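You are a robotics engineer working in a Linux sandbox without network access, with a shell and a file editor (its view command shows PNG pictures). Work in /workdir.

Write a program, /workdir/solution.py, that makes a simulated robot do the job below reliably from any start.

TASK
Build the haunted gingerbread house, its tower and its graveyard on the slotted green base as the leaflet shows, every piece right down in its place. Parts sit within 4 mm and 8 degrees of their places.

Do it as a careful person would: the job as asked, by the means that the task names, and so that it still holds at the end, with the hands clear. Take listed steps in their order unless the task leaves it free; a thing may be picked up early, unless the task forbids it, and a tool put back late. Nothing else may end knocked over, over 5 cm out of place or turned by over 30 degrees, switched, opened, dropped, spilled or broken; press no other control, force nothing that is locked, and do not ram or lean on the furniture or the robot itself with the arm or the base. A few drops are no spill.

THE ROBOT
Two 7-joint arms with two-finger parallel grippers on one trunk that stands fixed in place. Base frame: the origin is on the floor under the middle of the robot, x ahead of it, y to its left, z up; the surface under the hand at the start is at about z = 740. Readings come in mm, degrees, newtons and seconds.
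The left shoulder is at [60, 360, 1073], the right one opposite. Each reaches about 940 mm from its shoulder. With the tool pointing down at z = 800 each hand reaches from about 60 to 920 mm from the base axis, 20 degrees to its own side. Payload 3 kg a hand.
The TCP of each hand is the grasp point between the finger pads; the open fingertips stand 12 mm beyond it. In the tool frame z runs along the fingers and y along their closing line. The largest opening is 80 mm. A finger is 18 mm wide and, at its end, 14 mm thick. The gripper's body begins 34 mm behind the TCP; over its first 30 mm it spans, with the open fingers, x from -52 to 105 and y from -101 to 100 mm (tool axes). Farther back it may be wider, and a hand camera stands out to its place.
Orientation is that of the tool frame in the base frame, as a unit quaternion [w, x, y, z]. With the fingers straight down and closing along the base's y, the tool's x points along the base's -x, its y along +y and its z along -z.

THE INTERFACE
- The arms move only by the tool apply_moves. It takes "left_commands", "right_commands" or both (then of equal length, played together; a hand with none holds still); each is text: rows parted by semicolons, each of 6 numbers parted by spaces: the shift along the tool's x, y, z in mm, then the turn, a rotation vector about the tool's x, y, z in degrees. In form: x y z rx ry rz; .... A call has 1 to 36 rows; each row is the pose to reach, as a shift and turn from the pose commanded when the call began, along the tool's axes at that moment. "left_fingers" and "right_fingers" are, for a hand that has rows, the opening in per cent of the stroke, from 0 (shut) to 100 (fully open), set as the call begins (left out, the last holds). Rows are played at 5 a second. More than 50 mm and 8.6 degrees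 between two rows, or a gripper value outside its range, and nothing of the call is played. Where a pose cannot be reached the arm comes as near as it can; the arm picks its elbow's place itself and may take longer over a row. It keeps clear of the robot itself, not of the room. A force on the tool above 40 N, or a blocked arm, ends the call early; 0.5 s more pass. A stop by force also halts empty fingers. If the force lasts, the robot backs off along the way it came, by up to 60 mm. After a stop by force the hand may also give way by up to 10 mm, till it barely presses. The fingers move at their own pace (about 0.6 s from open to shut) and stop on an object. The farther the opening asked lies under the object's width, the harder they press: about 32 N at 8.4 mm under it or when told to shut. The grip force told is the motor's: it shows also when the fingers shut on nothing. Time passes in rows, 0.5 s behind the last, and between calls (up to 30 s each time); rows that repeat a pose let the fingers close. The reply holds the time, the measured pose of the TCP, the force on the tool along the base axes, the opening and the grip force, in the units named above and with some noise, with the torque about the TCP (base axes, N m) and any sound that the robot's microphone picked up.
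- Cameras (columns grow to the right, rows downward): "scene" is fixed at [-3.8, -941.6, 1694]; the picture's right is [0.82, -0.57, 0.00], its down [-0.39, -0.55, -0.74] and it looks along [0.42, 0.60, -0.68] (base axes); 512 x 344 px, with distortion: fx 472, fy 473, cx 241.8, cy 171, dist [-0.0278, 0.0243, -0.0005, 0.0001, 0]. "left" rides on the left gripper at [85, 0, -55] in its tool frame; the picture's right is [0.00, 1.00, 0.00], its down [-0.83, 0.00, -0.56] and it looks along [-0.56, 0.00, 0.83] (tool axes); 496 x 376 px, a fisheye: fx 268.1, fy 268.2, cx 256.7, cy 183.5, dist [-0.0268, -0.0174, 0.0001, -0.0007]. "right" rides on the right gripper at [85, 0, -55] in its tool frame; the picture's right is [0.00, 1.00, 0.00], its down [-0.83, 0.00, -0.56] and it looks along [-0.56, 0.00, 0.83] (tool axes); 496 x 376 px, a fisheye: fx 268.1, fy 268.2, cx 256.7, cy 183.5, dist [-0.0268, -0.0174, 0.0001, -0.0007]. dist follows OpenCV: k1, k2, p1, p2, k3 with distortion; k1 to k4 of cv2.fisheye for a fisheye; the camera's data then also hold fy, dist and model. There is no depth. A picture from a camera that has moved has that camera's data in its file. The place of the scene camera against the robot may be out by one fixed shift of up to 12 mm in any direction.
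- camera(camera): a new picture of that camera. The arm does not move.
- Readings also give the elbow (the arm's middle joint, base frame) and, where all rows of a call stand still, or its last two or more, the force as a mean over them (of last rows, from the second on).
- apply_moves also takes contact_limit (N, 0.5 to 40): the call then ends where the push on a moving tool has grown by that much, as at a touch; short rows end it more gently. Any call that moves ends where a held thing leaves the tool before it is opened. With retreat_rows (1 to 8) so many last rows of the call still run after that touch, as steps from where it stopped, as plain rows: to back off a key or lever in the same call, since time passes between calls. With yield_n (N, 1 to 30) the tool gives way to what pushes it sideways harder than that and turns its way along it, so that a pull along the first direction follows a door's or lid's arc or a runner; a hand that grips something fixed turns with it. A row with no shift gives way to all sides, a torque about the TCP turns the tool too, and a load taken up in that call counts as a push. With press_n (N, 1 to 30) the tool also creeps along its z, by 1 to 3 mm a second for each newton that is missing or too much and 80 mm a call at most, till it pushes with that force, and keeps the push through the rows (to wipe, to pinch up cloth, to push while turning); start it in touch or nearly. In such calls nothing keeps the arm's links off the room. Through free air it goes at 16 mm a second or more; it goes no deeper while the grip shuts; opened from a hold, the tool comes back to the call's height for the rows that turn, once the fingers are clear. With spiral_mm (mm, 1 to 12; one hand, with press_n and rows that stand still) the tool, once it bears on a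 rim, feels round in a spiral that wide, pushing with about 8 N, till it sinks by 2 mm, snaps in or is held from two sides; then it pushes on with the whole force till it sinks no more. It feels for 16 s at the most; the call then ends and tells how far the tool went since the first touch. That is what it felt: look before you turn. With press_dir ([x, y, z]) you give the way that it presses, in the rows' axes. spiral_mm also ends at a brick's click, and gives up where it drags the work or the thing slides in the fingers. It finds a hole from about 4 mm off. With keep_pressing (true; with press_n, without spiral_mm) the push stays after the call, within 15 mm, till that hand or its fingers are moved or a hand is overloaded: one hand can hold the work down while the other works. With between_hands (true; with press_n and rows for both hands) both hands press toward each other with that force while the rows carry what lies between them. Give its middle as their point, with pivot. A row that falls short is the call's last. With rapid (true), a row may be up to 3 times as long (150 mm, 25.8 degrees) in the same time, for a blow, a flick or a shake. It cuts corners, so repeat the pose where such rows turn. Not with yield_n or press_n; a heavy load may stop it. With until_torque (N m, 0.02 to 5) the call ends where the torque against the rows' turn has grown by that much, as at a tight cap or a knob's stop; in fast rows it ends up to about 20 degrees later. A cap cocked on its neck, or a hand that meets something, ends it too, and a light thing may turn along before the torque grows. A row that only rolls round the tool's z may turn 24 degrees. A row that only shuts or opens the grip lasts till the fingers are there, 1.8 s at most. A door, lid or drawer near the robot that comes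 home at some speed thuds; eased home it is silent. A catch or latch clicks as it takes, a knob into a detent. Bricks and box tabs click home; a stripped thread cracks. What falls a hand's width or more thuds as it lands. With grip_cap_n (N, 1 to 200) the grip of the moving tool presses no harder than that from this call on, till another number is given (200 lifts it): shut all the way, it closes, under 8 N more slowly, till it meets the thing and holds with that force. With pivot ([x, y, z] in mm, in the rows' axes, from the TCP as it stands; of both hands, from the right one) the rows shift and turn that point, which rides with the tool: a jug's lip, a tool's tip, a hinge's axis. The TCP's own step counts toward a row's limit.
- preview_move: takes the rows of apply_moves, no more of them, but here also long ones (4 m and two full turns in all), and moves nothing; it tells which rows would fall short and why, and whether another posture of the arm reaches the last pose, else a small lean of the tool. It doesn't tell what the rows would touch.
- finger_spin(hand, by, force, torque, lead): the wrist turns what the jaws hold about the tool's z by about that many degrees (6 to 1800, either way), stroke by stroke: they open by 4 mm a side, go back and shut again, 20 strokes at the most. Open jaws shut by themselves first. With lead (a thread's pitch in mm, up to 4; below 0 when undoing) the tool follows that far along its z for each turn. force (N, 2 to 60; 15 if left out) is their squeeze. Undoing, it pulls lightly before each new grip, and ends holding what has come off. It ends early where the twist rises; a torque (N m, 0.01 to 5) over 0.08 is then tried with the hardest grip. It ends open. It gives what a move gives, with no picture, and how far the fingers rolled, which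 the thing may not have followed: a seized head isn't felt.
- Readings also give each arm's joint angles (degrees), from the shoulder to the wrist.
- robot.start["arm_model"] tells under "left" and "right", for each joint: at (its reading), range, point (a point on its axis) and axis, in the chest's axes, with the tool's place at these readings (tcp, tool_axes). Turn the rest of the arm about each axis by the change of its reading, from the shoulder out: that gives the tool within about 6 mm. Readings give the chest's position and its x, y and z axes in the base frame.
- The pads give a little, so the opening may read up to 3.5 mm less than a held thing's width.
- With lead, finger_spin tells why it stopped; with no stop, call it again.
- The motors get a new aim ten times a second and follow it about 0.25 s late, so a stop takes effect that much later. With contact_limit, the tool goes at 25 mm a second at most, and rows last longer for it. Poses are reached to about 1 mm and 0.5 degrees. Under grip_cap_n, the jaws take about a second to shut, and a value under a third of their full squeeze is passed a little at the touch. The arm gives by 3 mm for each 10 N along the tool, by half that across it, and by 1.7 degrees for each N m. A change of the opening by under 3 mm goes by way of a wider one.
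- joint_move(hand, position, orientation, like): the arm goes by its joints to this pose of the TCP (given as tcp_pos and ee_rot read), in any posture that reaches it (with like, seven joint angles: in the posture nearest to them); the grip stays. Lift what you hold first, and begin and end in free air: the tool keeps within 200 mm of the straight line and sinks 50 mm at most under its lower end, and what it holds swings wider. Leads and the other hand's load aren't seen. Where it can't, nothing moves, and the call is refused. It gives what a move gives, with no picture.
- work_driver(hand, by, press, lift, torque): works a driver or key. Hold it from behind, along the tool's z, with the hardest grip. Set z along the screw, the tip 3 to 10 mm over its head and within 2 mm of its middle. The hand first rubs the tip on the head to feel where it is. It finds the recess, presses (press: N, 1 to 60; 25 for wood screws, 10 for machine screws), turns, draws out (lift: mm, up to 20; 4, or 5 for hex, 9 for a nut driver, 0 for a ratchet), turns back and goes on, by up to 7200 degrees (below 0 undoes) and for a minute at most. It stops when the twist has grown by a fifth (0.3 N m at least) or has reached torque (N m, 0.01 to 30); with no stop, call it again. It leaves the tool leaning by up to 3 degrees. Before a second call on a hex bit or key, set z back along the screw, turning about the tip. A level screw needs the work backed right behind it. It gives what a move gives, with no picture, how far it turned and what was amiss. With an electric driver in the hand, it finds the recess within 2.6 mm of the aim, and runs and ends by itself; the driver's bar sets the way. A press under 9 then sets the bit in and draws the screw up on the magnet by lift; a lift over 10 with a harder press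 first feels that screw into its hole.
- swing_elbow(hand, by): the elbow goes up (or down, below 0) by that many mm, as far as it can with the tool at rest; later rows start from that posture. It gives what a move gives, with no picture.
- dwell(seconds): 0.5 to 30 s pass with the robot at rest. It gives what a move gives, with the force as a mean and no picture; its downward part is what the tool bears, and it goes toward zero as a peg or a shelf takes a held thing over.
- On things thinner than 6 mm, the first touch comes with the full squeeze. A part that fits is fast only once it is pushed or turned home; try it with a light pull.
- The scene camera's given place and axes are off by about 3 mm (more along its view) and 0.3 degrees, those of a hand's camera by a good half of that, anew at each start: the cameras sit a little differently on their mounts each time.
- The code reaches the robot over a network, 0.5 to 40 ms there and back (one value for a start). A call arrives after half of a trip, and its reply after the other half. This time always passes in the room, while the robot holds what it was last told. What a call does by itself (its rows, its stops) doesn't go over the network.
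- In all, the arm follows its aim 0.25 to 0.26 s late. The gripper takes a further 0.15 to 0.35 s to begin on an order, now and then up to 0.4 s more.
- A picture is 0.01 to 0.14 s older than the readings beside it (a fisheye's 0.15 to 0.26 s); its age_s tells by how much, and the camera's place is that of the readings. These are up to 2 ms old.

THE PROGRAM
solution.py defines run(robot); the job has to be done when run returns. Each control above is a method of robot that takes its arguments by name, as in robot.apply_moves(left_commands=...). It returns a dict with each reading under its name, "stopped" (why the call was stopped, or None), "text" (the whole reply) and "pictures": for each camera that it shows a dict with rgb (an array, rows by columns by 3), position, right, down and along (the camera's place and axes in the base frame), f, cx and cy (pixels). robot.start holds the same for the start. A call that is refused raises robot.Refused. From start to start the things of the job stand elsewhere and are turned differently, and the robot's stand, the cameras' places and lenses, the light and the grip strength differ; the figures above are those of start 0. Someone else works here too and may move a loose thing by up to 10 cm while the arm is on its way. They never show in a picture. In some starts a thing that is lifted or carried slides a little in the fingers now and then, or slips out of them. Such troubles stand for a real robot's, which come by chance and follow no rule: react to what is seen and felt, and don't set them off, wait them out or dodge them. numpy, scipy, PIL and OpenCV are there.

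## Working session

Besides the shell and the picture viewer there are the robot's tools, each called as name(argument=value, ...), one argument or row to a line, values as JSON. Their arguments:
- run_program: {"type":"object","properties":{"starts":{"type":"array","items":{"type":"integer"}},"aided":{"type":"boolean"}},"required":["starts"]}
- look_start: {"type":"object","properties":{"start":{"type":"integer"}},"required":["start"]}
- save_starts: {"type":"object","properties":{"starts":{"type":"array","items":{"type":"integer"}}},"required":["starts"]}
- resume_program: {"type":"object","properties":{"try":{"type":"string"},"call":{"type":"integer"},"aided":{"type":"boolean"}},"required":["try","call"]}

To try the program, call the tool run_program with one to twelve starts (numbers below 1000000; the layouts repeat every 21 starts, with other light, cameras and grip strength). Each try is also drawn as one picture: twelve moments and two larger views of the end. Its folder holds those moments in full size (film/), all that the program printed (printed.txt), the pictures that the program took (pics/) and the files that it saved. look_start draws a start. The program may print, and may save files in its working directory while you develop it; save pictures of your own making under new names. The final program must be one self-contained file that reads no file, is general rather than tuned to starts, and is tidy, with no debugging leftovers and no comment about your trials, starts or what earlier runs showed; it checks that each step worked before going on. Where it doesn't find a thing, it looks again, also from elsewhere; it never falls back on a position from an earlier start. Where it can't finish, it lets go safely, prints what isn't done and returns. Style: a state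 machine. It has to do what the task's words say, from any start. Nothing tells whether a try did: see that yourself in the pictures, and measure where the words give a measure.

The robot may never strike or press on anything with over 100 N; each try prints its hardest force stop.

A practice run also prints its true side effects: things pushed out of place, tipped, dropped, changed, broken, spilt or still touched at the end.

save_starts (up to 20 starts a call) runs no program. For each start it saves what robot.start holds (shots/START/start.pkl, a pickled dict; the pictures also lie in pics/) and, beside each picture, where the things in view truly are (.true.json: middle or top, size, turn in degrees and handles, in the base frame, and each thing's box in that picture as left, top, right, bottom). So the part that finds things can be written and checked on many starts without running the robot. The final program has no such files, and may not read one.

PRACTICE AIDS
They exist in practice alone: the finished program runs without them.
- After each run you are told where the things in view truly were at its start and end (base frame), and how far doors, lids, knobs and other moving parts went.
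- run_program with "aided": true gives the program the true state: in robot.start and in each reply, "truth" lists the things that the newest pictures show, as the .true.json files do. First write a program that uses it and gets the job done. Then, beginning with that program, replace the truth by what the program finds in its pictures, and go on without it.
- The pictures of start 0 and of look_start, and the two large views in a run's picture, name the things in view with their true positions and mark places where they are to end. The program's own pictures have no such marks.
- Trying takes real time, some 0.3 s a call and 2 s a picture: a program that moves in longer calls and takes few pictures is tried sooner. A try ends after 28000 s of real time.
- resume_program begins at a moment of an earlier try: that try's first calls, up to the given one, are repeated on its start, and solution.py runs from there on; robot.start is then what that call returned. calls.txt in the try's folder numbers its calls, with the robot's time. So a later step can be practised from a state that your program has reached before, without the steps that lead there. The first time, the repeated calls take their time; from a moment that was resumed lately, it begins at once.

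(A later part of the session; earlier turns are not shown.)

```bash
cd /workdir/dev; cat src/30_arm.py src/40_world.py
```

```text
# ----------------------------------------------------------------------------------------------
# The robot's body
# ----------------------------------------------------------------------------------------------

HANDS = ("left", "right")
OTHER = {"left": "right", "right": "left"}
STROKE = 80.0
DOWN = turn(y=180)
# The hand's camera in the tool's frame; its axes are the picture's right, down and line of sight.
LENS = pose_of((85, 0, -55), np.array([[0, 1, 0], [-0.8263, 0, -0.5632], [-0.5632, 0, 0.8263]]).T)

# Boxes (x, y, z ranges in the tool's frame): a finger, with y counted from its pad, and the hand.
FINGER = [((-9, 9), (0, 13.4), (-4.5, 12.4)), ((-10, 10), (8, 19.5), (-13, -4.5)), ((-10.5, 10.5), (10, 26), (-34, -13))]
PALM = [((-18, 18), (-96, 96), (-42, -34)), ((-22, 22), (-103, 103), (-78, -40)), ((-30, 30), (-103, 103), (-105, -78)),
        ((-52, -22), (-16, 16), (-82, -43)), ((74, 110), (-14, 14), (-80, -45)), ((28, 76), (-6, 6), (-97, -66)),
        ((-45, 45), (-45, 45), (-200, -100)), ((-24, 24), (-100, 100), (-146, -105))]
HAND_BALLS = np.array([(0, 0, -12, 30), (0, -72, -70, 45), (0, -25, -70, 48), (0, 25, -70, 48), (0, 72, -70, 45),
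                       (0, -40, -10, 28), (0, 40, -10, 28), (90, 0, -63, 26), (-35, 0, -62, 30), (0, 0, -140, 55),
                       (0, -72, -120, 36), (0, 72, -120, 36)], float)
# Balls that cover the forearm: how far each lies back from the wrist and towards the other arm, and its radius.
FOREARM_BALLS = np.array([(0, 0, 62), (0, 78, 64), (70, 75, 52), (100, 0, 52), (140, 62, 52), (200, 22, 68), (280, 0, 72)], float)
PAD_Z, TIP_Z, APPROACH, STAND_OFF, BERTH, SLACK = 4.0, 12.4, 40.0, 150.0, 42.0, 11.0
MIRROR = np.array([1, -1, 1])


def gripper_boxes(gap, sweep=0.0):
    """The low and high corners of the gripper's boxes, drawn out backwards by sweep."""
    finger = np.array(FINGER, float) + [[0], [gap / 2], [0]]
    boxes = np.sort(np.concatenate([finger, finger * MIRROR[:, None], PALM]), axis=2)
    return boxes[..., 0] - (0, 0, sweep), boxes[..., 1]


def box_depth(points, boxes):
    """How deep each point lies in the boxes (below zero: outside)."""
    low, high = boxes
    return np.minimum(points[:, None] - low, high - points[:, None]).min(2).max(1)


def box_skin(boxes, spacing, sweep=0.0):
    """Points on the outside of these boxes, drawn out backwards by sweep."""
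    low, high = np.array(boxes, float)[..., 0] - (0, 0, sweep), np.array(boxes, float)[..., 1]
    points = np.array([point for a, b in zip(low, high) for point in product(
        *(np.linspace(u, v, 1 + int(np.ceil((v - u) / spacing))) for u, v in zip(a, b)))])
    return points[box_depth(points, (low, high)) < 0.1]


FINGER_SKIN, PALM_SKIN = box_skin(FINGER, 4.5), box_skin(PALM[:6], 9)
WRIST_SKIN = box_skin(PALM[6:], 20)


@dataclass
class Grasps:
    """All grasps of a kind: the tool's poses in the part's frame by side and number, the part's
    width between the pads and the cost by number."""
    tools: np.ndarray
    widths: np.ndarray
    costs: np.ndarray


def pad_points(kind, heading, lean):
    """Where on the pads (x, z, cost) a hold may lie with the tool at this lean: in their middle; from the
    side also at their tips, and on a panel's rim at their corners, as a lying part needs."""
    points, tilt = [(0, PAD_Z, 0)], np.radians(90 - abs(lean))
    if kind.sides > 2 and 60 <= abs(lean) <= 150:
        points.append((0, PAD_Z + 4, 1.6))
    if kind.sides == 2 and kind.peg and heading == ALONG and 35 < abs(lean) < 145:
        inset = min(9, 1.2 / max(abs(np.sin(tilt)), 0.01))
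        points.append(((9 - inset) * np.sign(lean * tilt), TIP_Z - (2.4 - inset * abs(np.sin(tilt))) / np.cos(tilt),
                       2 + 3 * abs(tilt)))
    return points


@cache
def grasps_of(kind):
    """Each hold of the kind, with the tool leaning about the closing line as far as it can."""
    found = []
    leans = range(-180, 180, 15 if kind.sides == ROUND else 10)
    for (middle, heading, slant, cost), lean in product(kind.holds, leans):
        for x, z, price in pad_points(kind, heading, lean):
            tool = shift(*middle) @ turn(y=slant) @ turn(z=heading) @ turn(y=lean) @ DOWN @ shift(-x, 0, -z)
            skin = carry(inverse(tool), kind.shape.skin)
            pinched = skin[(np.abs(skin[:, [0, 2]] - (0, PAD_Z)) < 9).all(1), 1]
            if len(pinched) < 4:
                continue
            width, aside = np.ptp(pinched), (pinched.max() + pinched.min()) / 2
            if width < STROKE - 4 and box_depth(skin - (0, aside, 0), gripper_boxes(width + 3, APPROACH)).max() < -1:
                found.append((tool @ shift(y=aside), width, cost + price))
    tools, widths, costs = map(np.array, zip(*found))
    return Grasps(np.array([kind.twist(side) @ tools for side in range(kind.sides)]), widths, costs)


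def gripper_gaps(width, tools, widths):
    """The gaps between a gripper at the origin and one at each of these poses, as both come and go along their
    fingers and open these by the slack from their widths."""
    low, high = gripper_boxes(0, STAND_OFF)
    outward = np.outer(np.repeat([1, -1, 0], [len(FINGER), len(FINGER), len(PALM)]), (0, 1, 0))
    halves, middles = (high - low) / 2 + np.abs(outward) * SLACK / 4, (high + low) / 2 + outward * SLACK / 4
    theirs = tools[:, :3, :3].transpose(0, 2, 1)
    own = np.broadcast_to(np.eye(3), theirs.shape)
    axes = unit(np.concatenate([own, theirs, np.cross(own[:, :, None], theirs[:, None]).reshape(-1, 9, 3)], 1))
    here, there, own_reach, their_reach = map(np.float32, (
        axes @ (middles + outward * width / 2).T, axes @ carry(tools, middles + outward * widths[:, None, None] / 2).swapaxes(1, 2),
        np.abs(axes) @ halves.T, np.abs(axes @ tools[:, :3, :3]) @ halves.T))
    return (np.abs(here[..., None] - there[:, :, None]) - own_reach[..., None] - their_reach[:, :, None]).max(1).min((1, 2))


class Arm:
    """An arm's kinematics, from the robot's own description. Works on many postures at once. Its rival
    is the other arm when parked, as balls."""

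    def __init__(self, model, chest):
        self.at = np.array(model["at"], float)
        self.low, self.high = np.array(model["range"], float).T
        self.points = carry(chest, np.array(model["point"], float))
        self.axes = unit(np.array(model["axis"], float)) @ chest[:3, :3].T
        tool_axes = Rotation.from_matrix(np.array(model["tool_axes"], float).T).as_matrix()
        self.tool = chest @ pose_of(model["tcp"], tool_axes)
        self.shoulder = self.points[0]
        self.roll_sign = np.sign(self.axes[6] @ self.tool[:3, 2])
        self.home = self.solve((shift(370, 1.45 * self.shoulder[1], 1080) @ DOWN)[None])[0][0]
        self.trunk = np.array([(*(self.shoulder - (0, 0, drop)), 110) for drop in (0, 150, 300)])
        self.rival = None

    def forward(self, joints):
        """The tool's poses, and a point on each joint's axis with that axis."""
        moved = np.tile(np.eye(4), (len(joints), 1, 1))
        points, axes = [], []
        for point, axis, change in zip(self.points, self.axes, np.radians(joints - self.at).T):
            points.append(moved[:, :3, :3] @ point + moved[:, :3, 3])
            axes.append(moved[:, :3, :3] @ axis)
            cross = np.cross(np.eye(3), axis)
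            step = np.tile(np.eye(4), (len(joints), 1, 1))
            step[:, :3, :3] += np.sin(change)[:, None, None] * cross + (1 - np.cos(change))[:, None, None] * (cross @ cross)
            step[:, :3, 3] = point - step[:, :3, :3] @ point
            moved = moved @ step
        return moved @ self.tool, np.stack(points, 1), np.stack(axes, 1)

    def step_towards(self, joints, goals, ease):
        """One damped step towards the goals that also eases the elbow up. Returns joints and misses."""
        tools, points, axes = self.forward(joints)
        twist = Rotation.from_matrix(goals[:, :3, :3] @ tools[:, :3, :3].transpose(0, 2, 1)).as_rotvec()
        error = np.hstack([(goals[:, :3, 3] - tools[:, :3, 3]) / 300, twist])
        miss = np.linalg.norm(error, axis=1)
        error *= np.minimum(1, 0.4 / np.maximum(miss, 1e-9))[:, None]
        rates = np.concatenate([np.cross(axes, tools[:, None, :3, 3] - points) / 300, axes], 2)
        wish = -ease * np.radians(joints) * (0, 0, 1, 0, 0.3, 0, 0)
        stiffness = rates.transpose(0, 2, 1) @ rates + (1e-4 + 0.05 * miss ** 2)[:, None, None] * np.eye(6)
        wanted = error - (wish[:, None] @ rates)[:, 0]
        change = (rates @ np.linalg.solve(stiffness, wanted[..., None]))[..., 0] + wish
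        joints = joints + np.degrees(np.clip(change, -0.4, 0.4))
        joints[:, :6] = np.clip(joints[:, :6], self.low[:6] + (4, 4, 4, 24, 4, 6), self.high[:6] - 4)
        return joints, 300 * miss

    def solve(self, goals, joints=None):
        """An elbow-up posture for each goal, near the joints if given, and its strain (inf where the
        goal is out of reach)."""
        if not len(goals):
            return np.zeros((0, 7)), np.zeros(0)
        middle = (self.low[6] + self.high[6]) / 2
        if joints is None:
            reach = goals[:, :3, 3] - 200 * goals[:, :3, 2] - self.shoulder
            joints = np.tile([0.0, 25, 0, 105, 0, 50, 0], (len(goals), 1))
            joints[:, 0] = np.degrees(np.arctan2(reach[:, 1], reach[:, 0])) * np.sign(self.axes[0, 2])
            off = self.forward(joints)[0][:, :3, :3].transpose(0, 2, 1) @ goals[:, :3, :3]
            joints[:, 6] = self.roll_sign * np.degrees(np.arctan2(off[:, 1, 0] - off[:, 0, 1], off[:, 0, 0] + off[:, 1, 1]))
            for _ in range(14):
                joints, _ = self.step_towards(joints, goals, 0.3)
            joints[:, 6] = (joints[:, 6] - middle + 180) % 360 - 180 + middle
        for _ in range(8):
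            joints, miss = self.step_towards(joints, goals, 0.0)
        return joints, np.where(miss < 0.5, self.strain(joints), np.inf)

    def strain(self, joints):
        """A cost for postures near full stretch, near a straight wrist or near a joint's end."""
        room = np.minimum(joints - self.low, self.high - joints)
        cost = (np.maximum(0, 62 - joints[:, 3]) / 20) ** 2 + (np.maximum(0, 22 - joints[:, 5]) / 16) ** 2
        cost += ((np.maximum(0, 30 - room) / 20) ** 2 * (1, 1, 1, 0.3, 1, 0, 1)).sum(1) + (joints[:, 4] / 150) ** 2
        return np.where((room[:, 6] > 7) & (joints[:, 3] > 37), cost, np.inf)

    def balls(self, joints):
        """Balls (x, y, z, radius) that cover the arm, from the upper arm to the wrist."""
        tools, points, axes = self.forward(joints)
        elbow, wrist, axes = points[:, 3], points[:, 4], axes * np.sign(self.shoulder[1])
        chain = [((self.shoulder + elbow) / 2, 80), (elbow, 95)]
        chain += [(wrist + back * axes[:, 4] - inward * axes[:, 5], radius) for back, inward, radius in FOREARM_BALLS]
        chain += [(tools[:, :3, 3] - back * tools[:, :3, 2], radius) for back, radius in ((207, 55), (250, 50))]
        return np.stack([np.column_stack([middle, np.full(len(tools), radius)]) for middle, radius in chain], 1)

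    def all_balls(self, joints):
        """Balls that cover the arm and its hand."""
        hand = np.tile(HAND_BALLS, (len(joints), 1, 1))
        hand[..., :3] = carry(self.forward(joints)[0], HAND_BALLS[:, :3])
        return np.concatenate([self.balls(joints), hand], 1)


def arms_of(start):
    """The two arms, from the robot's first reading."""
    chest = pose_of(start["chest position"], np.array(start["chest axes"]).T)
    arms = {hand: Arm(start["arm_model"][hand], chest) for hand in HANDS}
    for hand, arm in arms.items():
        arms[OTHER[hand]].rival = arm.all_balls(arm.home[None])[0] + (0, 0, 0, BERTH)
    return arms


def ball_gap(sets, balls):
    """The gap between each set of balls and these balls."""
    return (np.linalg.norm(sets[..., None, :3] - balls[:, :3], axis=-1) - sets[..., None, 3] - balls[:, 3]).min((-1, -2))


# ----------------------------------------------------------------------------------------------
# What is on the table
# ----------------------------------------------------------------------------------------------

@dataclass(eq=False)
class Thing:
    """Something on the table. Its pose is None while it has not been seen, and doubt is how far
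    that pose may be out. A seated part has its tab or peg in a slot or hole; faced is how
    clearly its marks have been seen; a fallen part may lie anyhow. What is no part always stands at
    its level. Misgrips are the tool's poses at which it could not be picked up, and stopovers
    counts how often it has been let go short of its place."""
    name: str
    shape: Shape
    kind: Kind = None
    pose: np.ndarray = None
    doubt: float = 0.0
    seated: bool = False
    level: float = None
    faced: float = 0.0
    fallen: bool = False
    misgrips: list = field(default_factory=list)
    stopovers: int = 0

    @property
    def middle(self):
        return carry(self.pose, self.shape.middle)


def laid_on(heights, points, poses):
    """The poses moved up or down until one of the points, given in their frames, touches these heights."""
    points, poses = carry(poses, points), poses.copy()
    poses[..., 2, 3] += (heights(points) - points[..., 2]).max(-1)
    return poses


class World:
    """The things and places of the job, and the path along which the base has yet to be drawn."""

    def __init__(self):
        self.path = []
        self.base, self.bench = Thing("base", BASE, level=BASE_Z), Thing("bench", BENCH, level=RACK_Z)
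        self.leaflet = Thing("leaflet", LEAFLET, doubt=4, level=TABLE_Z)
        self.places = leaflet_places()
        self.racks = [Place(0, name, shift(x, y), "bench") for name, x, y in RACK_SLOTS + RACK_HOLES]
        self.parts = [Thing(place.kind, KINDS[place.kind].shape, KINDS[place.kind]) for place in self.places]

    def seen(self, *but):
        things = [self.base, self.bench, self.leaflet] + self.parts
        return [thing for thing in things if thing.pose is not None and thing not in but]

    def copy(self):
        things = [self.base, self.bench, self.leaflet] + self.parts
        return deepcopy(self, {id(fixed): fixed for thing in things for fixed in (thing.shape, thing.kind)})

    def open_places(self):
        return [place for place in self.places if place.part is None]

    def spare_parts(self, kind=None):
        """The parts, of this kind if one is named, that are not yet in a place of the leaflet."""
        return [part for part in self.parts
                if kind in (None, part.name) and all(place.part is not part for place in self.places)]

    def fill(self, place, part):
        """Notes that the part stands in this place, where it has been seen but upright and right down."""
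        goal = self.goal(place)
        heading = yaw_of(part.pose)
        if part.kind.sides != ROUND and part.kind.peg:
            heading = yaw_of(goal) + 360 / part.kind.sides * round((heading - yaw_of(goal)) * part.kind.sides / 360)
        place.part, part.pose = part, shift(*part.pose[:2, 3], goal[2, 3]) @ turn(z=heading)

    def reopen(self, part):
        """Notes that the part is not in a place, and so neither is what rests on it."""
        for place in self.places:
            if place.part is part:
                place.part = None
                for above in self.places:
                    if above.part and above.rests_on(place):
                        self.reopen(above.part)

    def below(self, place):
        """The place of the part that has the socket for this one, if a part has."""
        return next((other for other in self.places if other.kind == place.on), None)

    def covering_parts(self):
        """The parts that still rest on one that has to be placed anew, the topmost first."""
        places = self.open_places()
        return [part for place in places[::-1] if any(place.rests_on(other) for other in places)
                for part in self.spare_parts(place.kind)
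                if part.pose is not None and np.linalg.norm((part.pose - self.goal(place))[:3, 3]) < 35]

    def ground(self, place):
        """The base or the bench, whichever bears this place."""
        return self.base if place.step else self.bench

    def goal(self, place):
        """The pose that the part of this place is to have, as things stand now."""
        below = self.below(place)
        if below is None:
            return self.ground(place).pose @ place.pose
        goal = self.goal(below) @ place.pose
        if below.part is not None:
            goal[:2, 3] = (below.part.pose @ place.pose)[:2, 3]
            if place.on == "roof":
                goal = goal @ turn(z=(yaw_of(below.part.pose) - yaw_of(goal) + 45) % 90 - 45)
        return goal

    def floor(self, points):
        """The height of the table, mat, rack or base under each point."""
        height = np.full(points.shape[:-1], TABLE_Z)
        for slab in (self.bench, self.base):
            for solid in slab.shape.solids if slab.pose is not None else ():
                local, low, high = carry(inverse(slab.pose), points), solid.corners.min(0), solid.corners.max(0)
                over = ((local[..., :2] > low[:2]) & (local[..., :2] < high[:2])).all(-1)
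                height[over] = np.maximum(height[over], slab.pose[2, 3] + high[2])
        return height

    def laid_down(self, shape, poses):
        return laid_on(self.floor, shape.corners, poses)

    def sockets(self, part):
        """The free slots and holes of the racks and the base in which the part can stand."""
        others = [other.pose[:3, 3] for other in self.seen(part) if other.kind]
        return [place for place in self.racks + self.places
                if place.on in ("base", "bench") and part.kind.fits(KINDS[place.kind].peg)
                and all(np.linalg.norm(other - self.goal(place)[:3, 3]) > 20 for other in others)]

    def borne_by(self, ground):
        """The parts that are seated on the base, or those on the bench."""
        seated = [part for part in self.seen() if part.seated]
        over = [np.abs(carry(inverse(self.base.pose), part.pose[:3, 3])) < BASE.corners.max(0) for part in seated]
        return [part for part, (x, y, _) in zip(seated, over) if (x and y) == (ground is self.base)]

    def put_ground(self, ground, pose):
        """Gives the base or the bench a new pose; what is seated on it goes along."""
        for part in self.borne_by(ground):
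            part.pose = pose @ inverse(ground.pose) @ part.pose
        ground.pose = pose


@lru_cache(maxsize=64)
def heights_of(shape, pose_bytes, doubt):
    """The shape's top as seen from above, on a millimetre grid, and that grid's first corner."""
    pose = np.frombuffer(pose_bytes).reshape(4, 4)
    corners, ceiling = carry(pose, shape.corners)[:, :2], 2000.0
    low, high = np.floor(corners.min(0) - doubt).astype(int), np.ceil(corners.max(0) + doubt).astype(int) + 1
    grid = np.mgrid[low[0]:high[0], low[1]:high[1]].reshape(2, -1).T
    eyes = carry(inverse(pose), np.column_stack([grid, np.full(len(grid), ceiling)]))
    depth = np.min([solid.entry(eyes, -pose[2:3, :3]) for solid in shape.solids], axis=0)
    heights = np.maximum(ceiling - depth, 0).reshape(high - low).astype(np.float32)
    return cv2.dilate(heights, cv2.getStructuringElement(cv2.MORPH_ELLIPSE, (2 * doubt + 1,) * 2)), low


class Terrain:
    """The heights of the table and of these things on it, to keep the robot clear of them."""
    CORNER, CELLS, MARGINS = np.array([200, -850]), np.array([1050, 1600]), (0, 1, 2, 3, 5, 7, 10, 14, 20)

    def __init__(self, things):
        heights = np.full(self.CELLS, 4 * TABLE_Z, np.int16)
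        for thing in things:
            patch, low = heights_of(thing.shape, thing.pose.tobytes(), round(thing.doubt))
            (x, y), (width, depth) = np.clip(low - self.CORNER, 0, self.CELLS - patch.shape), patch.shape
            heights[x:x + width, y:y + depth] = np.maximum(heights[x:x + width, y:y + depth], 4 * patch)
        self.layers = [heights]
        for margin in range(1, self.MARGINS[-1] + 1):
            heights = cv2.dilate(heights, cv2.getStructuringElement(cv2.MORPH_CROSS if margin % 2 else cv2.MORPH_RECT, (3, 3)))
            if margin in self.MARGINS:
                self.layers.append(heights)

    def cells(self, points):
        return tuple(np.moveaxis(np.clip(np.rint(points[..., :2] - self.CORNER).astype(int), 0, self.CELLS - 1), -1, 0))

    def heights(self, points):
        return self.layers[0][self.cells(points)] / 4

    def room(self, points):
        """For each set of points (the last two axes), its distance from the terrain, up to 20 mm."""
        sets = points.reshape(-1, *points.shape[-2:])
        which, number = np.nonzero(sets[..., 2] < self.layers[0].max() / 4 + self.MARGINS[-1])
        near = sets[which, number]
        x, y = self.cells(near)
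        each, doubtful = np.full(len(near), -np.inf), np.arange(len(near))
        for margin, layer in zip(self.MARGINS[::-1], self.layers[::-1]):
            doubtful = doubtful[each[doubtful] < margin]
            above = near[doubtful, 2] - layer[x[doubtful], y[doubtful]] / 4
            each[doubtful] = np.maximum(each[doubtful], np.minimum(margin, above))
        room = np.full(len(sets), float(self.MARGINS[-1]))
        np.minimum.at(room, which, each)
        return room.reshape(points.shape[:-2])

    def finger_room(self, tools, gaps):
        finger = FINGER_SKIN + np.multiply.outer(np.broadcast_to(gaps, len(tools)) / 2, (0, 1, 0))[:, None]
        return self.room(carry(tools, np.concatenate([finger, finger * MIRROR], 1)))

    def arm_room(self, tools, balls):
        """The room around the hand, less its fingers, and around the arm."""
        under = (balls[:, :, None, :3] + balls[:, :, None, 3:] * UNDERSIDE).reshape(-1, balls.shape[1] * len(UNDERSIDE), 3)
        return np.min([self.room(carry(tools, PALM_SKIN)) - 3.5, self.room(carry(tools, WRIST_SKIN)) - 7,
                       self.room(under) - 5], axis=0)


UNDERSIDE = np.vstack([[(0, 0, -1)]] + [np.column_stack([circle(np.cos(dip), 10), np.full(10, -np.sin(dip))])
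                                        for dip in (0, 0.5, 1)])


# ----------------------------------------------------------------------------------------------
# How to take hold of a part and where to put it
# ----------------------------------------------------------------------------------------------

@dataclass
class Stances:
    """An arm at a part in one pose, for every grasp (by side and number): the tool's pose, the
    posture, and the cost and the fingers' opening for picking the part up and for letting it go."""
    tools: np.ndarray
    joints: np.ndarray
    pick_cost: np.ndarray
    pick_opening: np.ndarray
    put_cost: np.ndarray
    put_opening: np.ndarray


def crowding(room):
    """The cost of having so little room."""
    return np.where(room > 0.4, (np.maximum(0, 7 - room) / 3.5) ** 2, np.inf)


def taking_costs(kind, grasp, width):
    """The cost of each grasp (by side and number) for taking a part over from a hand that holds it with this one."""
    grasps = grasps_of(kind)
    tools = inverse(grasp) @ grasps.tools
    angles = angle_between(tools[..., :3, 2], UP)
    costs = np.where((angles > 70) & (angles < 170), grasps.costs / 2 + (np.maximum(0, angles - 120) / 40) ** 2, np.inf)
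    live = np.isfinite(costs)
    costs[live] += crowding(gripper_gaps(width, tools[live], np.broadcast_to(grasps.widths, live.shape)[live]) - 2)
    return costs


@cache
def passing_costs(kind):
    """The taking costs for each grasp of the kind's first side."""
    grasps = grasps_of(kind)
    return np.array([taking_costs(kind, *grasp) + cost / 2 for *grasp, cost in zip(grasps.tools[0], grasps.widths, grasps.costs)])


def stances(terrain, arm, grasps, pose, seated):
    tools, sides = (pose @ grasps.tools).reshape(-1, 4, 4), len(grasps.tools)
    widths = np.tile(grasps.widths, sides)
    lean = angle_between(tools[:, :3, 2], -UP)
    cost = np.where(lean < 86, np.tile(grasps.costs, sides) / 2 + (lean / 55) ** 2 + (np.maximum(0, lean - 62) / 10) ** 2, np.inf)
    if not seated:
        slant = np.degrees(np.arcsin(np.abs(tools[:, 2, 1]).clip(0, 1)))
        cost += np.where(slant < 30, (slant / 12) ** 2, np.inf)
    joints, room = np.zeros((len(tools), 7)), np.zeros(len(tools))
    live = np.isfinite(cost)
    joints[live], strain = arm.solve(tools[live])
    cost[live] += np.maximum(strain, arm.solve(shift(z=APPROACH) @ tools[live], joints[live])[1])
    live = np.isfinite(cost)
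    balls = arm.balls(joints[live])
    room[live] = np.minimum(terrain.arm_room(tools[live], balls), terrain.arm_room(tools[live] @ shift(z=-APPROACH), balls))
    live &= room > 0
    live[live] = ball_gap(arm.all_balls(joints[live]), arm.rival) > 45
    tables = []
    for slacks in (((18, 0), (11, 0.4), (7, 1.2)), ((10, 0), (6, 0.3), (3.5, 0.8))):
        costs = np.full((len(slacks), len(tools)), np.inf)
        openings = np.minimum(STROKE, widths + np.array(slacks)[:, :1])
        for n, (_, price) in enumerate(slacks):
            rooms = [terrain.finger_room(tools[live] @ shift(z=-back), gaps[live]) + 1.5
                     for back, gaps in ((0, widths), (0, openings[n]), (APPROACH / 2, openings[n]))]
            tight = np.where(np.min(rooms, axis=0) > 2, np.min(rooms + [room[live]], axis=0), 0)
            costs[n, live] = cost[live] + price + crowding(tight)
        tables += [costs.min(0), openings[costs.argmin(0), np.arange(len(tools))]]
    return Stances(*(table.reshape(sides, -1, *table.shape[1:]) for table in [tools, joints] + tables))
```

```bash
cd /workdir/dev; cat src/45_plan.py src/50_body.py
```

```text
@dataclass
class Leg:
    """One carrying of a part: where it is let go, what each twist there costs later, and by how many of its
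    sides it is turned there; the hand, the grasp and its width; and the posture and the opening for picking
    it up or, once it is held, for letting it go; and the seating into which the fingers tip it as they close, if they do.
    If it is let go into the other hand, that hand's leg is the next."""
    cost: float
    part: Thing
    place: Place
    later: np.ndarray
    twist: int
    hand: str
    grasp: np.ndarray
    width: float
    joints: np.ndarray
    opening: float
    seating: int
    next: object = None


def gripped_pose(part, seating):
    return part.kind.seatings(part.pose)[seating] if seating else part.pose


def cheapest(legs):
    """The cheapest of these legs; None if none of them can be gone."""
    return min((leg for leg in legs if leg and leg.cost < np.inf), key=lambda leg: leg.cost, default=None)


FACED, WELL_FACED = 0.35, 1.2


def heading_costs(part):
    """The cost of each twist at the part's place, for showing another side than the leaflet does."""
    kind = part.kind
    return (20 if kind.faces == 1 else 3) * (part.faced > FACED) * (np.arange(kind.sides) % (kind.sides // kind.faces) > 0)


# Points all over the bench and beside it, and a round patch of points about one.
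SITES = np.array(list(product(range(-465, 466, 15), range(-120, 121, 15), [0])), float)
PATCH = np.vstack([[0, 0], circle(0.5, 6), circle(1, 12)]) @ np.eye(2, 3)
# Poses over the bench at which the hands may meet; x points from the left one to the right one.
MEETINGS = np.array([shift(x, y, z) @ turn(z=heading) @ turn(x=roll) for x, y, z, heading, roll in product(
    (-260, -190, 0, 190, 260), (-100, -20), (90, 140, 210), (-30, 0, 30), range(0, 360, 30))])


class Ways:
    """The ways in which a part can be carried from where it is, or from another seating in its socket."""
    STOPOVER, HANDOVER = 3.0, 5.0

    def __init__(self, world, arms, part, seating=0):
        self.world, self.arms, self.part, self.seating, self.barred = world, arms, part, seating, []
        self.terrain, self.grasps = Terrain(world.seen(part)), grasps_of(part.kind)

    @cached_property
    def start(self):
        """The stances at the part as it is, with a price on those that are like a misgrip."""
        start = self.at(gripped_pose(self.part, self.seating), self.part.seated)
        for here, tool in product(start, self.part.misgrips):
            alike = np.linalg.norm(here.tools[..., :3, 3] - tool[:3, 3], axis=-1) < 9
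            alike &= (np.abs(here.tools[..., :3, 1] @ tool[:3, 1]) > 0.9) & (here.tools[..., :3, 2] @ tool[:3, 2] > 0.9)
            here.pick_cost += 1.5 * alike
        return start

    def pick_cost(self):
        return min(here.pick_cost.min() for here in self.start)

    def at(self, pose, seated=True):
        return [stances(self.terrain, self.arms[hand], self.grasps, pose, seated) for hand in HANDS]

    def costs(self, start, end):
        """The cost of each way between two poses: by the twist at the end, hand, side and number."""
        return np.array([[here.pick_cost + np.roll(there.put_cost, -twist, 0) for here, there in zip(start, end)]
                         for twist in range(self.part.kind.sides)])

    def pick_leg(self, costs, place, later=None, twist=0):
        """The leg that begins with the cheapest of these grasps (by hand, side and number)."""
        hand, side, number = np.unravel_index(costs.argmin(), costs.shape)
        here = self.start[hand]
        return Leg(costs.min(), self.part, place, later, twist, HANDS[hand], self.grasps.tools[side, number],
                   self.grasps.widths[number], here.joints[side, number],
                   min(STROKE, here.pick_opening[side, number] + 25 * bool(self.seating)), self.seating)

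    def leg(self, place, end, later):
        """The best leg to this place, given what each twist there costs later."""
        costs = self.costs(self.start, end) + np.reshape(later, (-1, 1, 1, 1))
        twist = costs.min((1, 2, 3)).argmin()
        return self.pick_leg(costs[twist], place, later, twist)

    def passed(self, costs):
        """Given what each grasp (by hand, side and number) costs from then on, the same if the other hand first takes over."""
        return np.array([[(passing_costs(self.part.kind) + np.roll(taken, -side, 0)).min((1, 2)) for side in range(len(taken))]
                         for taken in costs[::-1]]) + self.HANDOVER + self.part.stopovers

    def handover(self, costs):
        """The best leg into the other hand, given what each grasp costs from then on."""
        return self.pick_leg(self.passed(costs) + [here.pick_cost for here in self.start], Place(0, self.part.name, None, "air"))

    def by_other_hand(self, ends):
        """The first leg of the best way to one of these ends (a place, the stances there and what each twist there
        costs later) on which the part is passed from hand to hand once or twice."""
        costs = np.full((len(HANDS), *self.grasps.tools.shape[:2]), np.inf)
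        for place, stances, later in ends:
            for twist, price in enumerate(later if place not in self.barred else ()):
                costs = np.minimum(costs, [np.roll(there.put_cost, -twist, 0) + price for there in stances])
        return self.handover(np.minimum(costs, self.passed(costs)))

    def rests(self):
        """Places on level, free patches beside the base and its path where the part can be laid, in each way and heading."""
        world, part = self.world, self.part
        patches = carry(world.bench.pose, SITES[:, None] + max(26, 0.8 * part.shape.radius) * PATCH)
        patches[..., 2] = world.floor(patches) + 20
        middles = patches[:, 0]
        free = (np.ptp(patches[..., 2], axis=1) == 0) & (self.terrain.room(patches) > 19)
        free &= cdist(middles, [pose[:3, 3] for pose in [world.base.pose, *world.path]]).min(1) > 190
        nearest = np.min([np.linalg.norm(middles - other.middle, axis=1) for other in world.seen(part)], axis=0)
        merits = np.minimum(nearest, 130) - 0.2 * np.linalg.norm(middles - part.middle, axis=1) - 0.2 * middles[:, 0]
        for _ in range(2):
            if free.any():
                middle = middles[free][merits[free].argmax()]
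                free &= np.linalg.norm(middles - middle, axis=1) > 100
                for tilt, heading in product(part.kind.rests[bool(part.kind.peg):], range(0, 360, 60)):
                    pose = shift(*middle) @ turn(z=heading) @ turn(x=tilt) @ shift(*-part.shape.middle)
                    yield Place(0, part.name, inverse(world.bench.pose) @ world.laid_down(part.shape, pose), "bench", False)

    def stopover(self, stop, end, later):
        """A socket, the stances there and, by the part's twist there, the least cost of taking it on to the end."""
        middle = self.at(self.world.goal(stop))
        costs = self.costs(middle, end).min((1, 2, 3))
        least = np.array([np.min(costs + np.roll(later, -twist)) for twist in range(len(later))])
        return stop, middle, least + self.STOPOVER + self.part.stopovers + (stop.on == "base")

    def first_leg(self, place):
        """The first leg of the best way to this place of the leaflet, if there is one. If the direct way is hard, the
        part may be gripped anew in a socket on the way, or be passed from hand to hand once or twice."""
        end, later = self.at(self.world.goal(place)), heading_costs(self.part)
        ends = [(place, end, later)]
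        best = cheapest([self.leg(*ends[0])])
        if max(self.pick_cost(), min(there.put_cost.min() for there in end)) == np.inf:
            return None
        if not best or best.cost > 6 + self.part.stopovers:
            ends += [self.stopover(stop, end, later) for stop in self.world.sockets(self.part)]
            best = cheapest(self.leg(*each) for each in ends)
        if not best or best.cost > 9 + self.part.stopovers:
            best = cheapest([best, self.by_other_hand(ends)])
        return best

    def shelves(self, places):
        """These places as ends, each with the cost of picking the part up there again."""
        middles = [(place, self.at(self.world.goal(place), place.socket)) for place in places]
        return [(place, middle, np.full(self.part.kind.sides, min(there.pick_cost.min() for there in middle)))
                for place, middle in middles]

    def leg_aside(self):
        """The first leg that puts the part aside where it is handy, in a rack if that can be; None if there is none."""
        ends = self.shelves(socket for socket in self.world.sockets(self.part) if socket.on == "bench")
        return (cheapest(self.leg(*end) for end in ends) or cheapest([self.by_other_hand(ends)])
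                or cheapest(self.leg(*end) for end in self.shelves(self.rests())))


class WaysOn(Ways):
    """The ways in which the part of a leg can be carried on as it sits in the hand, but not to the barred places."""

    def __init__(self, body, leg, barred):
        super().__init__(body.world, body.arms, leg.part)
        self.last, self.barred, self.joints = leg, barred, body.joints(leg.hand)
        self.grasp = inverse(body.loads[leg.hand][1])
        tools = np.array([[leg.part.kind.twist(side) @ self.grasp] for side in range(leg.part.kind.sides)])
        self.held = Grasps(tools, np.array([leg.width]), np.zeros(1))

    def pick_cost(self):
        return 0.0

    def leg(self, place, _, later):
        last = self.last
        end = stances(self.terrain, self.arms[last.hand], self.held, self.world.goal(place), place.socket)
        costs = end.put_cost[:, 0] + later + np.linalg.norm((end.joints[:, 0] - self.joints) * JOINT_WEIGHTS, axis=1) / 150
        twist = np.argmin(costs + 2 * (place is last.place) * (np.arange(len(costs)) != last.twist))
        return replace(last, cost=np.inf if place in self.barred else costs[twist], place=place, later=later, twist=twist,
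                       grasp=self.grasp, joints=end.joints[twist, 0], opening=end.put_opening[twist, 0], next=None)

    def meeting(self, grasps):
        """The best pose for the part while the hands hold it with these grasps, its cost, and by hand the postures
        there and a stand-off away."""
        world, shape = self.world, self.part.shape
        across = Rotation.align_vectors([grasps["left"][:3, 2] - grasps["right"][:3, 2]], [(1, 0, 0)])[0]
        poses = world.bench.pose @ MEETINGS @ inverse(pose_of(shape.middle, across.as_matrix()))
        costs = MEETINGS[:, 2, 3] / 60 + 3 * (world.floor(carry(poses, shape.middle[None])[:, 0]) == BASE_Z)
        costs += crowding(self.terrain.room(carry(poses, shape.corners)) - 13)
        postures = {}
        for hand, grasp in grasps.items():
            arm, tools = self.arms[hand], poses @ grasp
            near = arm.solve(tools)[0]
            for back in (0, STAND_OFF):
                postures[hand, back], strains = arm.solve(tools @ shift(z=-back), near)
                rooms = self.terrain.arm_room(tools @ shift(z=-back), arm.balls(postures[hand, back]))
                costs += strains + crowding(rooms - 6) + (angle_between(tools[:, :3, 2], -UP) / 75) ** 2
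        costs += np.linalg.norm((postures[self.last.hand, 0] - self.joints) * JOINT_WEIGHTS, axis=1) / 100
        return poses[costs.argmin()], costs.min(), {key: joints[costs.argmin()] for key, joints in postures.items()}

    def handover(self, costs):
        last, giver, taker = self.last, self.last.hand, OTHER[self.last.hand]
        costs = costs[HANDS.index(taker)] + taking_costs(self.part.kind, self.grasp, last.width)
        for side, number in zip(*np.unravel_index(np.argsort(costs, axis=None)[:5], costs.shape)):
            grasp, width = self.grasps.tools[side, number], self.grasps.widths[number]
            pose, cost, postures = self.meeting({giver: self.grasp, taker: grasp})
            if cost < np.inf:
                leg = replace(last, cost=costs[side, number] + self.HANDOVER + self.part.stopovers, twist=0, grasp=self.grasp,
                              place=Place(0, self.part.name, inverse(self.world.bench.pose) @ pose, "air"),
                              joints=postures[giver, 0], opening=min(STROKE, last.width + SLACK))
                return replace(leg, next=replace(leg, hand=taker, grasp=grasp, width=width, joints=postures[taker, STAND_OFF],
                                                 opening=min(STROKE, width + SLACK)))
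        return None


def best_leg(world, arms, place):
    """The first leg for filling this place with one of the parts seen, if there is one. A panel that is just out
    of reach is tipped towards the hand in its slot."""
    parts = [part for part in world.spare_parts(place.kind) if part.pose is not None]
    there = [part for part in parts if np.linalg.norm((part.pose - world.goal(place))[:3, 3]) < 25]
    return (cheapest(Ways(world, arms, part).first_leg(place) for part in there or parts)
            or cheapest(Ways(world, arms, part, seating).first_leg(place) for part in there or parts if part.seated
                        for seating in range(1, len(part.kind.seatings(part.pose)))))


def rehearsal(world):
    """Fills the open places of a copy of the world one by one, yielding the copy and the place before each."""
    world = world.copy()
    for place in world.open_places():
        yield world, place
        place.part = world.spare_parts(place.kind)[0]
        place.part.pose, place.part.seated, place.part.doubt = world.goal(place), True, 0


def within_reach(world, arms):
    """Whether the hands can let every part go at its place with ease, as the base now stands."""
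    world = world.copy()
    for part in world.spare_parts():
        part.pose = None
    for later, place in rehearsal(world):
        terrain, grasps = Terrain(later.seen()), grasps_of(KINDS[place.kind])
        if all(stances(terrain, arm, grasps, later.goal(place), True).put_cost.min() > 7 for arm in arms.values()):
            return False
    return True


def shut_in(world, arms):
    """The loose parts that will be much harder to pick up in their turn than they are now."""
    parts = []
    for later, place in rehearsal(world):
        part = later.spare_parts(place.kind)[0]
        now = world.parts[later.parts.index(part)]
        if part.pose is not None and not part.seated and (cost := Ways(later, arms, part).pick_cost()) > 3.5:
            parts += [now] * bool(cost > Ways(world, arms, now).pick_cost() + 2)
    return parts


# ----------------------------------------------------------------------------------------------
# Sliding the base to where the hands can reach all of it
# ----------------------------------------------------------------------------------------------

BASE_RIM = np.unique(BASE.edges["at"][:, :2].round(), axis=0) @ np.eye(2, 3) - 7.5 * UP
BASE_SPOTS = np.array(list(product(range(-54, 55, 3), range(-141, 61, 3), [BASE_Z - RACK_Z])))


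def base_path(world, arms):
    """Close poses that lead the base, as clear of the racks as can be, to between them and square to the
    bench. The path is empty if the hands reach all its places where it stands, or if it would jam."""
    if within_reach(world, arms):
        return []
    terrain = Terrain([world.bench] + world.borne_by(world.bench) + [world.leaflet] * (world.leaflet.pose is not None))
    start = inverse(world.bench.pose) @ world.base.pose
    spots, strides = np.array([shift(*spot) for spot in BASE_SPOTS]), cdist(BASE_SPOTS, BASE_SPOTS, "sqeuclidean")
    costs, trail = cdist([start[:3, 3]], BASE_SPOTS, "sqeuclidean")[0], []
    for heading in yaw_of(start) * np.linspace(1.1, -0.3, 80).clip(0, 1):
        poses, totals = world.bench.pose @ spots @ turn(z=heading), costs + strides
        rooms = terrain.room(carry(poses, BASE_RIM))
        costs = totals.min(1) + np.maximum(0, 9 - rooms) ** 4 + np.maximum(0, poses[:, 0, 3] - 780)
        trail.append((poses, rooms, totals.argmin(1)))
    wish = 0, min(-15, 700 - world.bench.pose[0, 3]), 0
    spot, path = (costs + 4 * cdist([wish], BASE_SPOTS, "sqeuclidean")[0]).argmin(), []
    for poses, rooms, before in trail[::-1]:
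        if rooms[spot] < 1:
            return []
        path, spot = [poses[spot]] + path, before[spot]
    return path


def handle_leg(world, arms, place):
    """The leg on which the side wall in this place, gripped low by its ends, draws the base along its path."""
    ways = Ways(world, arms, place.part)
    ends = ways.at(world.path[-1] @ inverse(world.base.pose) @ place.part.pose)
    for here, there in zip(ways.start, ends):
        fit_for_it = (ways.grasps.widths > 2 * PANEL) & (np.abs(there.joints - here.joints)[..., 6] < 150)
        here.pick_cost += np.where(fit_for_it, ways.grasps.tools[0, :, 2, 3] / 10, np.inf)
    return cheapest([ways.leg(place, ends, np.array([0, np.inf]))])


def swept_parts(world):
    """The loose parts that the base would touch on its path."""
    return [part for part in world.spare_parts() if part.pose is not None and not part.seated
            and Terrain([part]).room(carry(np.array(world.path), BASE_RIM)).min() < 5]


# ----------------------------------------------------------------------------------------------
# Moving the arms
# ----------------------------------------------------------------------------------------------

class Setback(Exception):
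    """A step did not go as meant."""


ROW_SHIFT, ROW_TURN, CALL_ROWS = 45.0, 8.0, 36
SHORT = "the arm fell short"
JOINT_WEIGHTS = np.array([1.6, 1.4, 1.0, 1.0, 0.6, 0.6, 0.35])
DETOURS = np.array([(-back, 0, up) for back in (0, 50, 130, 250) for up in (0, 30, 70, 120, 180, 260)][1:], float)


def between(start, goal, step=ROW_SHIFT, swing=ROW_TURN):
    """Poses on the straight way from start to goal, a row apart; the last is the goal."""
    distance, angle = apart(start, goal)
    shares = np.linspace(0, 1, 1 + max(1, int(np.ceil(max(distance / step, angle / swing)))))[1:]
    spin = rotation_vector(start[:3, :3].T @ goal[:3, :3])
    return [shift(*(share * (goal - start)[:3, 3])) @ start @ turn(*(share * spin)) for share in shares]


def as_rows(start, poses):
    steps = inverse(start) @ np.array(poses)
    rows = np.hstack([steps[:, :3, 3], rotation_vector(steps[:, :3, :3])])
    return "; ".join(" ".join(f"{value:.3f}" for value in row) for row in rows)


class Body:
    """The robot with its newest readings, what each hand holds (a part and its pose in the tool), and
    each hand's drift: the move from where it reads as being to where its camera last showed it to be."""

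    def __init__(self, robot, world):
        self.robot, self.world, self.reading = robot, world, robot.start
        self.arms = arms_of(robot.start)
        self.loads, self.drifts = {hand: None for hand in HANDS}, {hand: np.eye(4) for hand in HANDS}

    def tool(self, hand):
        w, x, y, z = self.reading[f"{hand}_ee_rot"]
        return self.drifts[hand] @ pose_of(self.reading[f"{hand}_tcp_pos"], Rotation.from_quat([x, y, z, w]).as_matrix())

    def joints(self, hand):
        return self.arms[hand].solve(self.tool(hand)[None], np.array([self.reading[f"{hand}_joint angles"]]))[0][0]

    def gap(self, hand):
        return self.reading[f"{hand}_finger_gap"]

    def balls(self, hand):
        """Balls that cover this arm, with the berth that the robot gives it; also its load and their way down."""
        balls = self.arms[hand].all_balls(self.joints(hand)[None])[0] + (0, 0, 0, BERTH)
        if self.loads[hand]:
            part, in_tool = self.loads[hand]
            balls = np.vstack([balls, [*carry(self.tool(hand) @ in_tool, part.shape.middle), part.shape.radius]])
            balls = np.vstack([balls, balls - (0, 0, APPROACH, 0)])
        return balls

    def place_loads(self):
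        """Notes in the world where the parts in the hands now are."""
        for hand, load in self.loads.items():
            if load:
                load[0].pose = self.tool(hand) @ load[1]

    def terrain(self, *but):
        return Terrain(self.world.seen(*but, *(load[0] for load in self.loads.values() if load)))

    def play(self, hand, poses, opening=None, **options):
        """Takes the tool through these poses. Returns why it was stopped, if it was."""
        poses = list(poses)
        while poses:
            start = self.tool(hand)
            turns = np.linalg.norm(rotation_vector(start[:3, :3].T @ np.array(poses)[:CALL_ROWS - 1, :3, :3]), axis=1)
            count = max(1, (np.maximum.accumulate(turns) < 150).sum())
            call, poses = between(start, poses[0])[:-1][:1] + poses[:count], poses[count:]
            orders = {f"{hand}_commands": as_rows(start, call), **options}
            if opening is not None:
                orders[f"{hand}_fingers"], opening = float(np.clip(100 * opening / STROKE, 0, 100)), None
            self.reading = self.robot.apply_moves(**orders)
            if self.reading["stopped"]:
                return self.reading["stopped"]
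            if apart(self.tool(hand), call[-1])[0] > 25:
                return SHORT
        return None

    def slide(self, hand, goal, step=ROW_SHIFT, **options):
        """A straight move."""
        return self.play(hand, between(self.tool(hand), goal, step), **options)

    def settle(self, hand, goal, within):
        """Small moves until the tool reads as being at the goal."""
        for _ in range(3):
            distance, angle = apart(self.tool(hand), goal)
            if distance < within and angle < 2 * within:
                break
            self.slide(hand, goal, 15)

    def fingers(self, hand, opening):
        self.play(hand, [self.tool(hand)], opening)

    def rest(self):
        self.reading = self.robot.dwell(seconds=0.5)

    def room_along(self, hand, postures, terrain, others, gaps):
        """The room around the arm, its load and its hand, with each of these gaps, at each posture."""
        arm = self.arms[hand]
        tools, balls = arm.forward(postures)[0], arm.all_balls(postures)
        rooms = [terrain.arm_room(tools, arm.balls(postures)) + 2, ball_gap(balls, others) - 10,
                 ball_gap(balls[:, -len(HAND_BALLS):], arm.trunk) - 10, *(terrain.finger_room(tools, gap) for gap in gaps)]
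        if self.loads[hand]:
            part, in_tool = self.loads[hand]
            rooms.append(terrain.room(carry(tools @ in_tool, part.shape.skin[::2])))
        return np.min(rooms, axis=0)

    def route(self, hand, goal, terrain, gaps):
        """Legs of close postures that lead to the goal posture through free air, with a load low and over the
        bench; None if there are none."""
        arm, others = self.arms[hand], self.balls(OTHER[hand])
        ends = np.array([self.joints(hand), goal])
        end_tools = arm.forward(ends)[0]
        end_rooms = self.room_along(hand, ends, terrain, others, gaps)
        nodes = [ends, [arm.home, np.r_[arm.home[:6], ends[0, 6]], np.r_[arm.home[:6], ends[1, 6]]]]
        for joints, tool in zip(ends, end_tools):
            postures, strain = arm.solve(np.array([shift(*way) @ tool for way in DETOURS]), np.tile(joints, (len(DETOURS), 1)))
            nodes.append(postures[np.isfinite(strain)])
        nodes = np.concatenate(nodes)

        def is_free(postures):
            away = np.linalg.norm(arm.forward(postures)[0][:, None, :3, 3] - end_tools[:, :3, 3], axis=2)
            wanted = np.minimum(14, (np.minimum(end_rooms, 10) - 1.5 + 0.08 * np.maximum(0, away - 40)).min(1))
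            return self.room_along(hand, postures, terrain, others, gaps) >= wanted

        def leg(a, b):
            return np.linspace(nodes[a], nodes[b], 2 + int(np.linalg.norm((nodes[a] - nodes[b]) * JOINT_WEIGHTS) / 1.5))

        nodes = nodes[is_free(nodes) | (np.arange(len(nodes)) < 2)]
        lengths = 8 + np.linalg.norm((nodes[:, None] - nodes) * JOINT_WEIGHTS, axis=2)
        if self.loads[hand]:
            _, y, z = carry(inverse(self.world.bench.pose), arm.forward(nodes)[0][:, :3, 3]).T
            lengths += np.maximum(0, z) / 5 + 2 * np.maximum(0, -120 - y)
        checked = set()
        for _ in range(400):
            before = dijkstra(lengths, indices=1, return_predecessors=True)[1]
            if before[0] < 0:
                return None
            path = [0]
            while path[-1] != 1:
                path.append(before[path[-1]])
            for a, b in zip(path, path[1:]):
                if (a, b) not in checked and not is_free(leg(a, b)).all():
                    lengths[a, b] = lengths[b, a] = 0
                    break
                checked.add((a, b))
            else:
                return [leg(a, b) for a, b in zip(path, path[1:])]
        return None

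    def travel(self, hand, goal, opening=None, may_park=True):
        """Takes the arm to this posture through free air, moving the other arm away if need be."""
        terrain, gaps = self.terrain(), np.unique(np.linspace(self.gap(hand), opening or self.gap(hand), 3).round())
        crowded = ball_gap(self.arms[hand].all_balls(goal[None]), self.balls(OTHER[hand]))[0] < 20
        may_park &= not (self.is_parked(OTHER[hand]) or self.loads[OTHER[hand]])
        legs = None if crowded and may_park else self.route(hand, goal, terrain, gaps)
        if legs is None and may_park:
            self.park(OTHER[hand], goal is not self.arms[hand].home and not self.loads[hand])
            legs, may_park = self.route(hand, goal, terrain, gaps), False
        if legs is None:
            raise Setback(f"no free way for the {hand} arm")
        stopped = self.follow(hand, legs, terrain, gaps, opening)
        if stopped == SHORT and may_park:
            self.park(OTHER[hand], False)
            self.travel(hand, goal, opening, False)
        elif stopped:
            raise Setback(f"the {hand} arm was stopped on its way: {stopped}")

    def follow(self, hand, legs, terrain, gaps, opening):
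        """Takes the arm along a route, and sets its fingers where they first have room. Returns why it was stopped, if it was."""
        for leg in legs:
            rooms = self.room_along(hand, leg, terrain, self.balls(OTHER[hand]), gaps)
            free = grey_opening(rooms, 5) > 15
            cuts = [0, *np.nonzero(free[1:] != free[:-1])[0] + 1, len(leg) - 1]
            for first, last in zip(cuts, cuts[1:]):
                stretch = slice(first, last + 1)
                if opening and rooms[first] > 8:
                    self.fingers(hand, opening)
                    opening = None
                stopped = self.swing(hand, leg[stretch]) if free[first] else self.creep(hand, leg[stretch], rooms[stretch])
                if stopped:
                    return stopped
        if opening:
            self.fingers(hand, opening)
        return None

    def creep(self, hand, postures, rooms):
        """Takes the tool through the poses of these postures, the slower the less room it has."""
        tools, poses = self.arms[hand].forward(postures)[0], [self.tool(hand)]
        for tool, beyond, pace in zip(tools, tools[1:], np.clip(rooms[1:] / 18, 0.4, 1)):
            distance, angle = apart(poses[-1], beyond)
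            if distance > pace * ROW_SHIFT or angle > pace * ROW_TURN:
                poses += between(poses[-1], tool)
        return self.play(hand, poses[1:] + between(poses[-1], tools[-1]))

    def swing(self, hand, postures):
        """Takes the arm by its joints along a line of postures, which keeps its elbow where it is meant to be."""
        tools = self.arms[hand].forward(postures)[0]
        places = tools[:, :3, 3]
        strays = places - np.linspace(places[0], places[-1], len(places))
        if np.linalg.norm(strays, axis=1).max() > 100 or strays[:, 2].min() < -30:
            half = len(postures) // 2
            return self.swing(hand, postures[:half + 1]) or self.swing(hand, postures[half:])
        goal = inverse(self.drifts[hand]) @ tools[-1]
        x, y, z, w = Rotation.from_matrix(goal[:3, :3]).as_quat().tolist()
        try:
            self.reading = self.robot.joint_move(hand=hand, position=goal[:3, 3].tolist(), orientation=[w, x, y, z],
                                                 like=postures[-1].tolist())
        except self.robot.Refused:
            return self.creep(hand, postures, np.full(len(postures), 18.0))
        return self.reading["stopped"] or (SHORT if apart(self.tool(hand), tools[-1])[0] > 25 else None)

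    def is_parked(self, hand):
        return np.linalg.norm(self.tool(hand)[:3, 3] - self.arms[hand].forward(self.arms[hand].home[None])[0][0, :3, 3]) < 30

    def park(self, hand, may_park=True):
        if not self.is_parked(hand):
            self.travel(hand, self.arms[hand].home, may_park=may_park)
```

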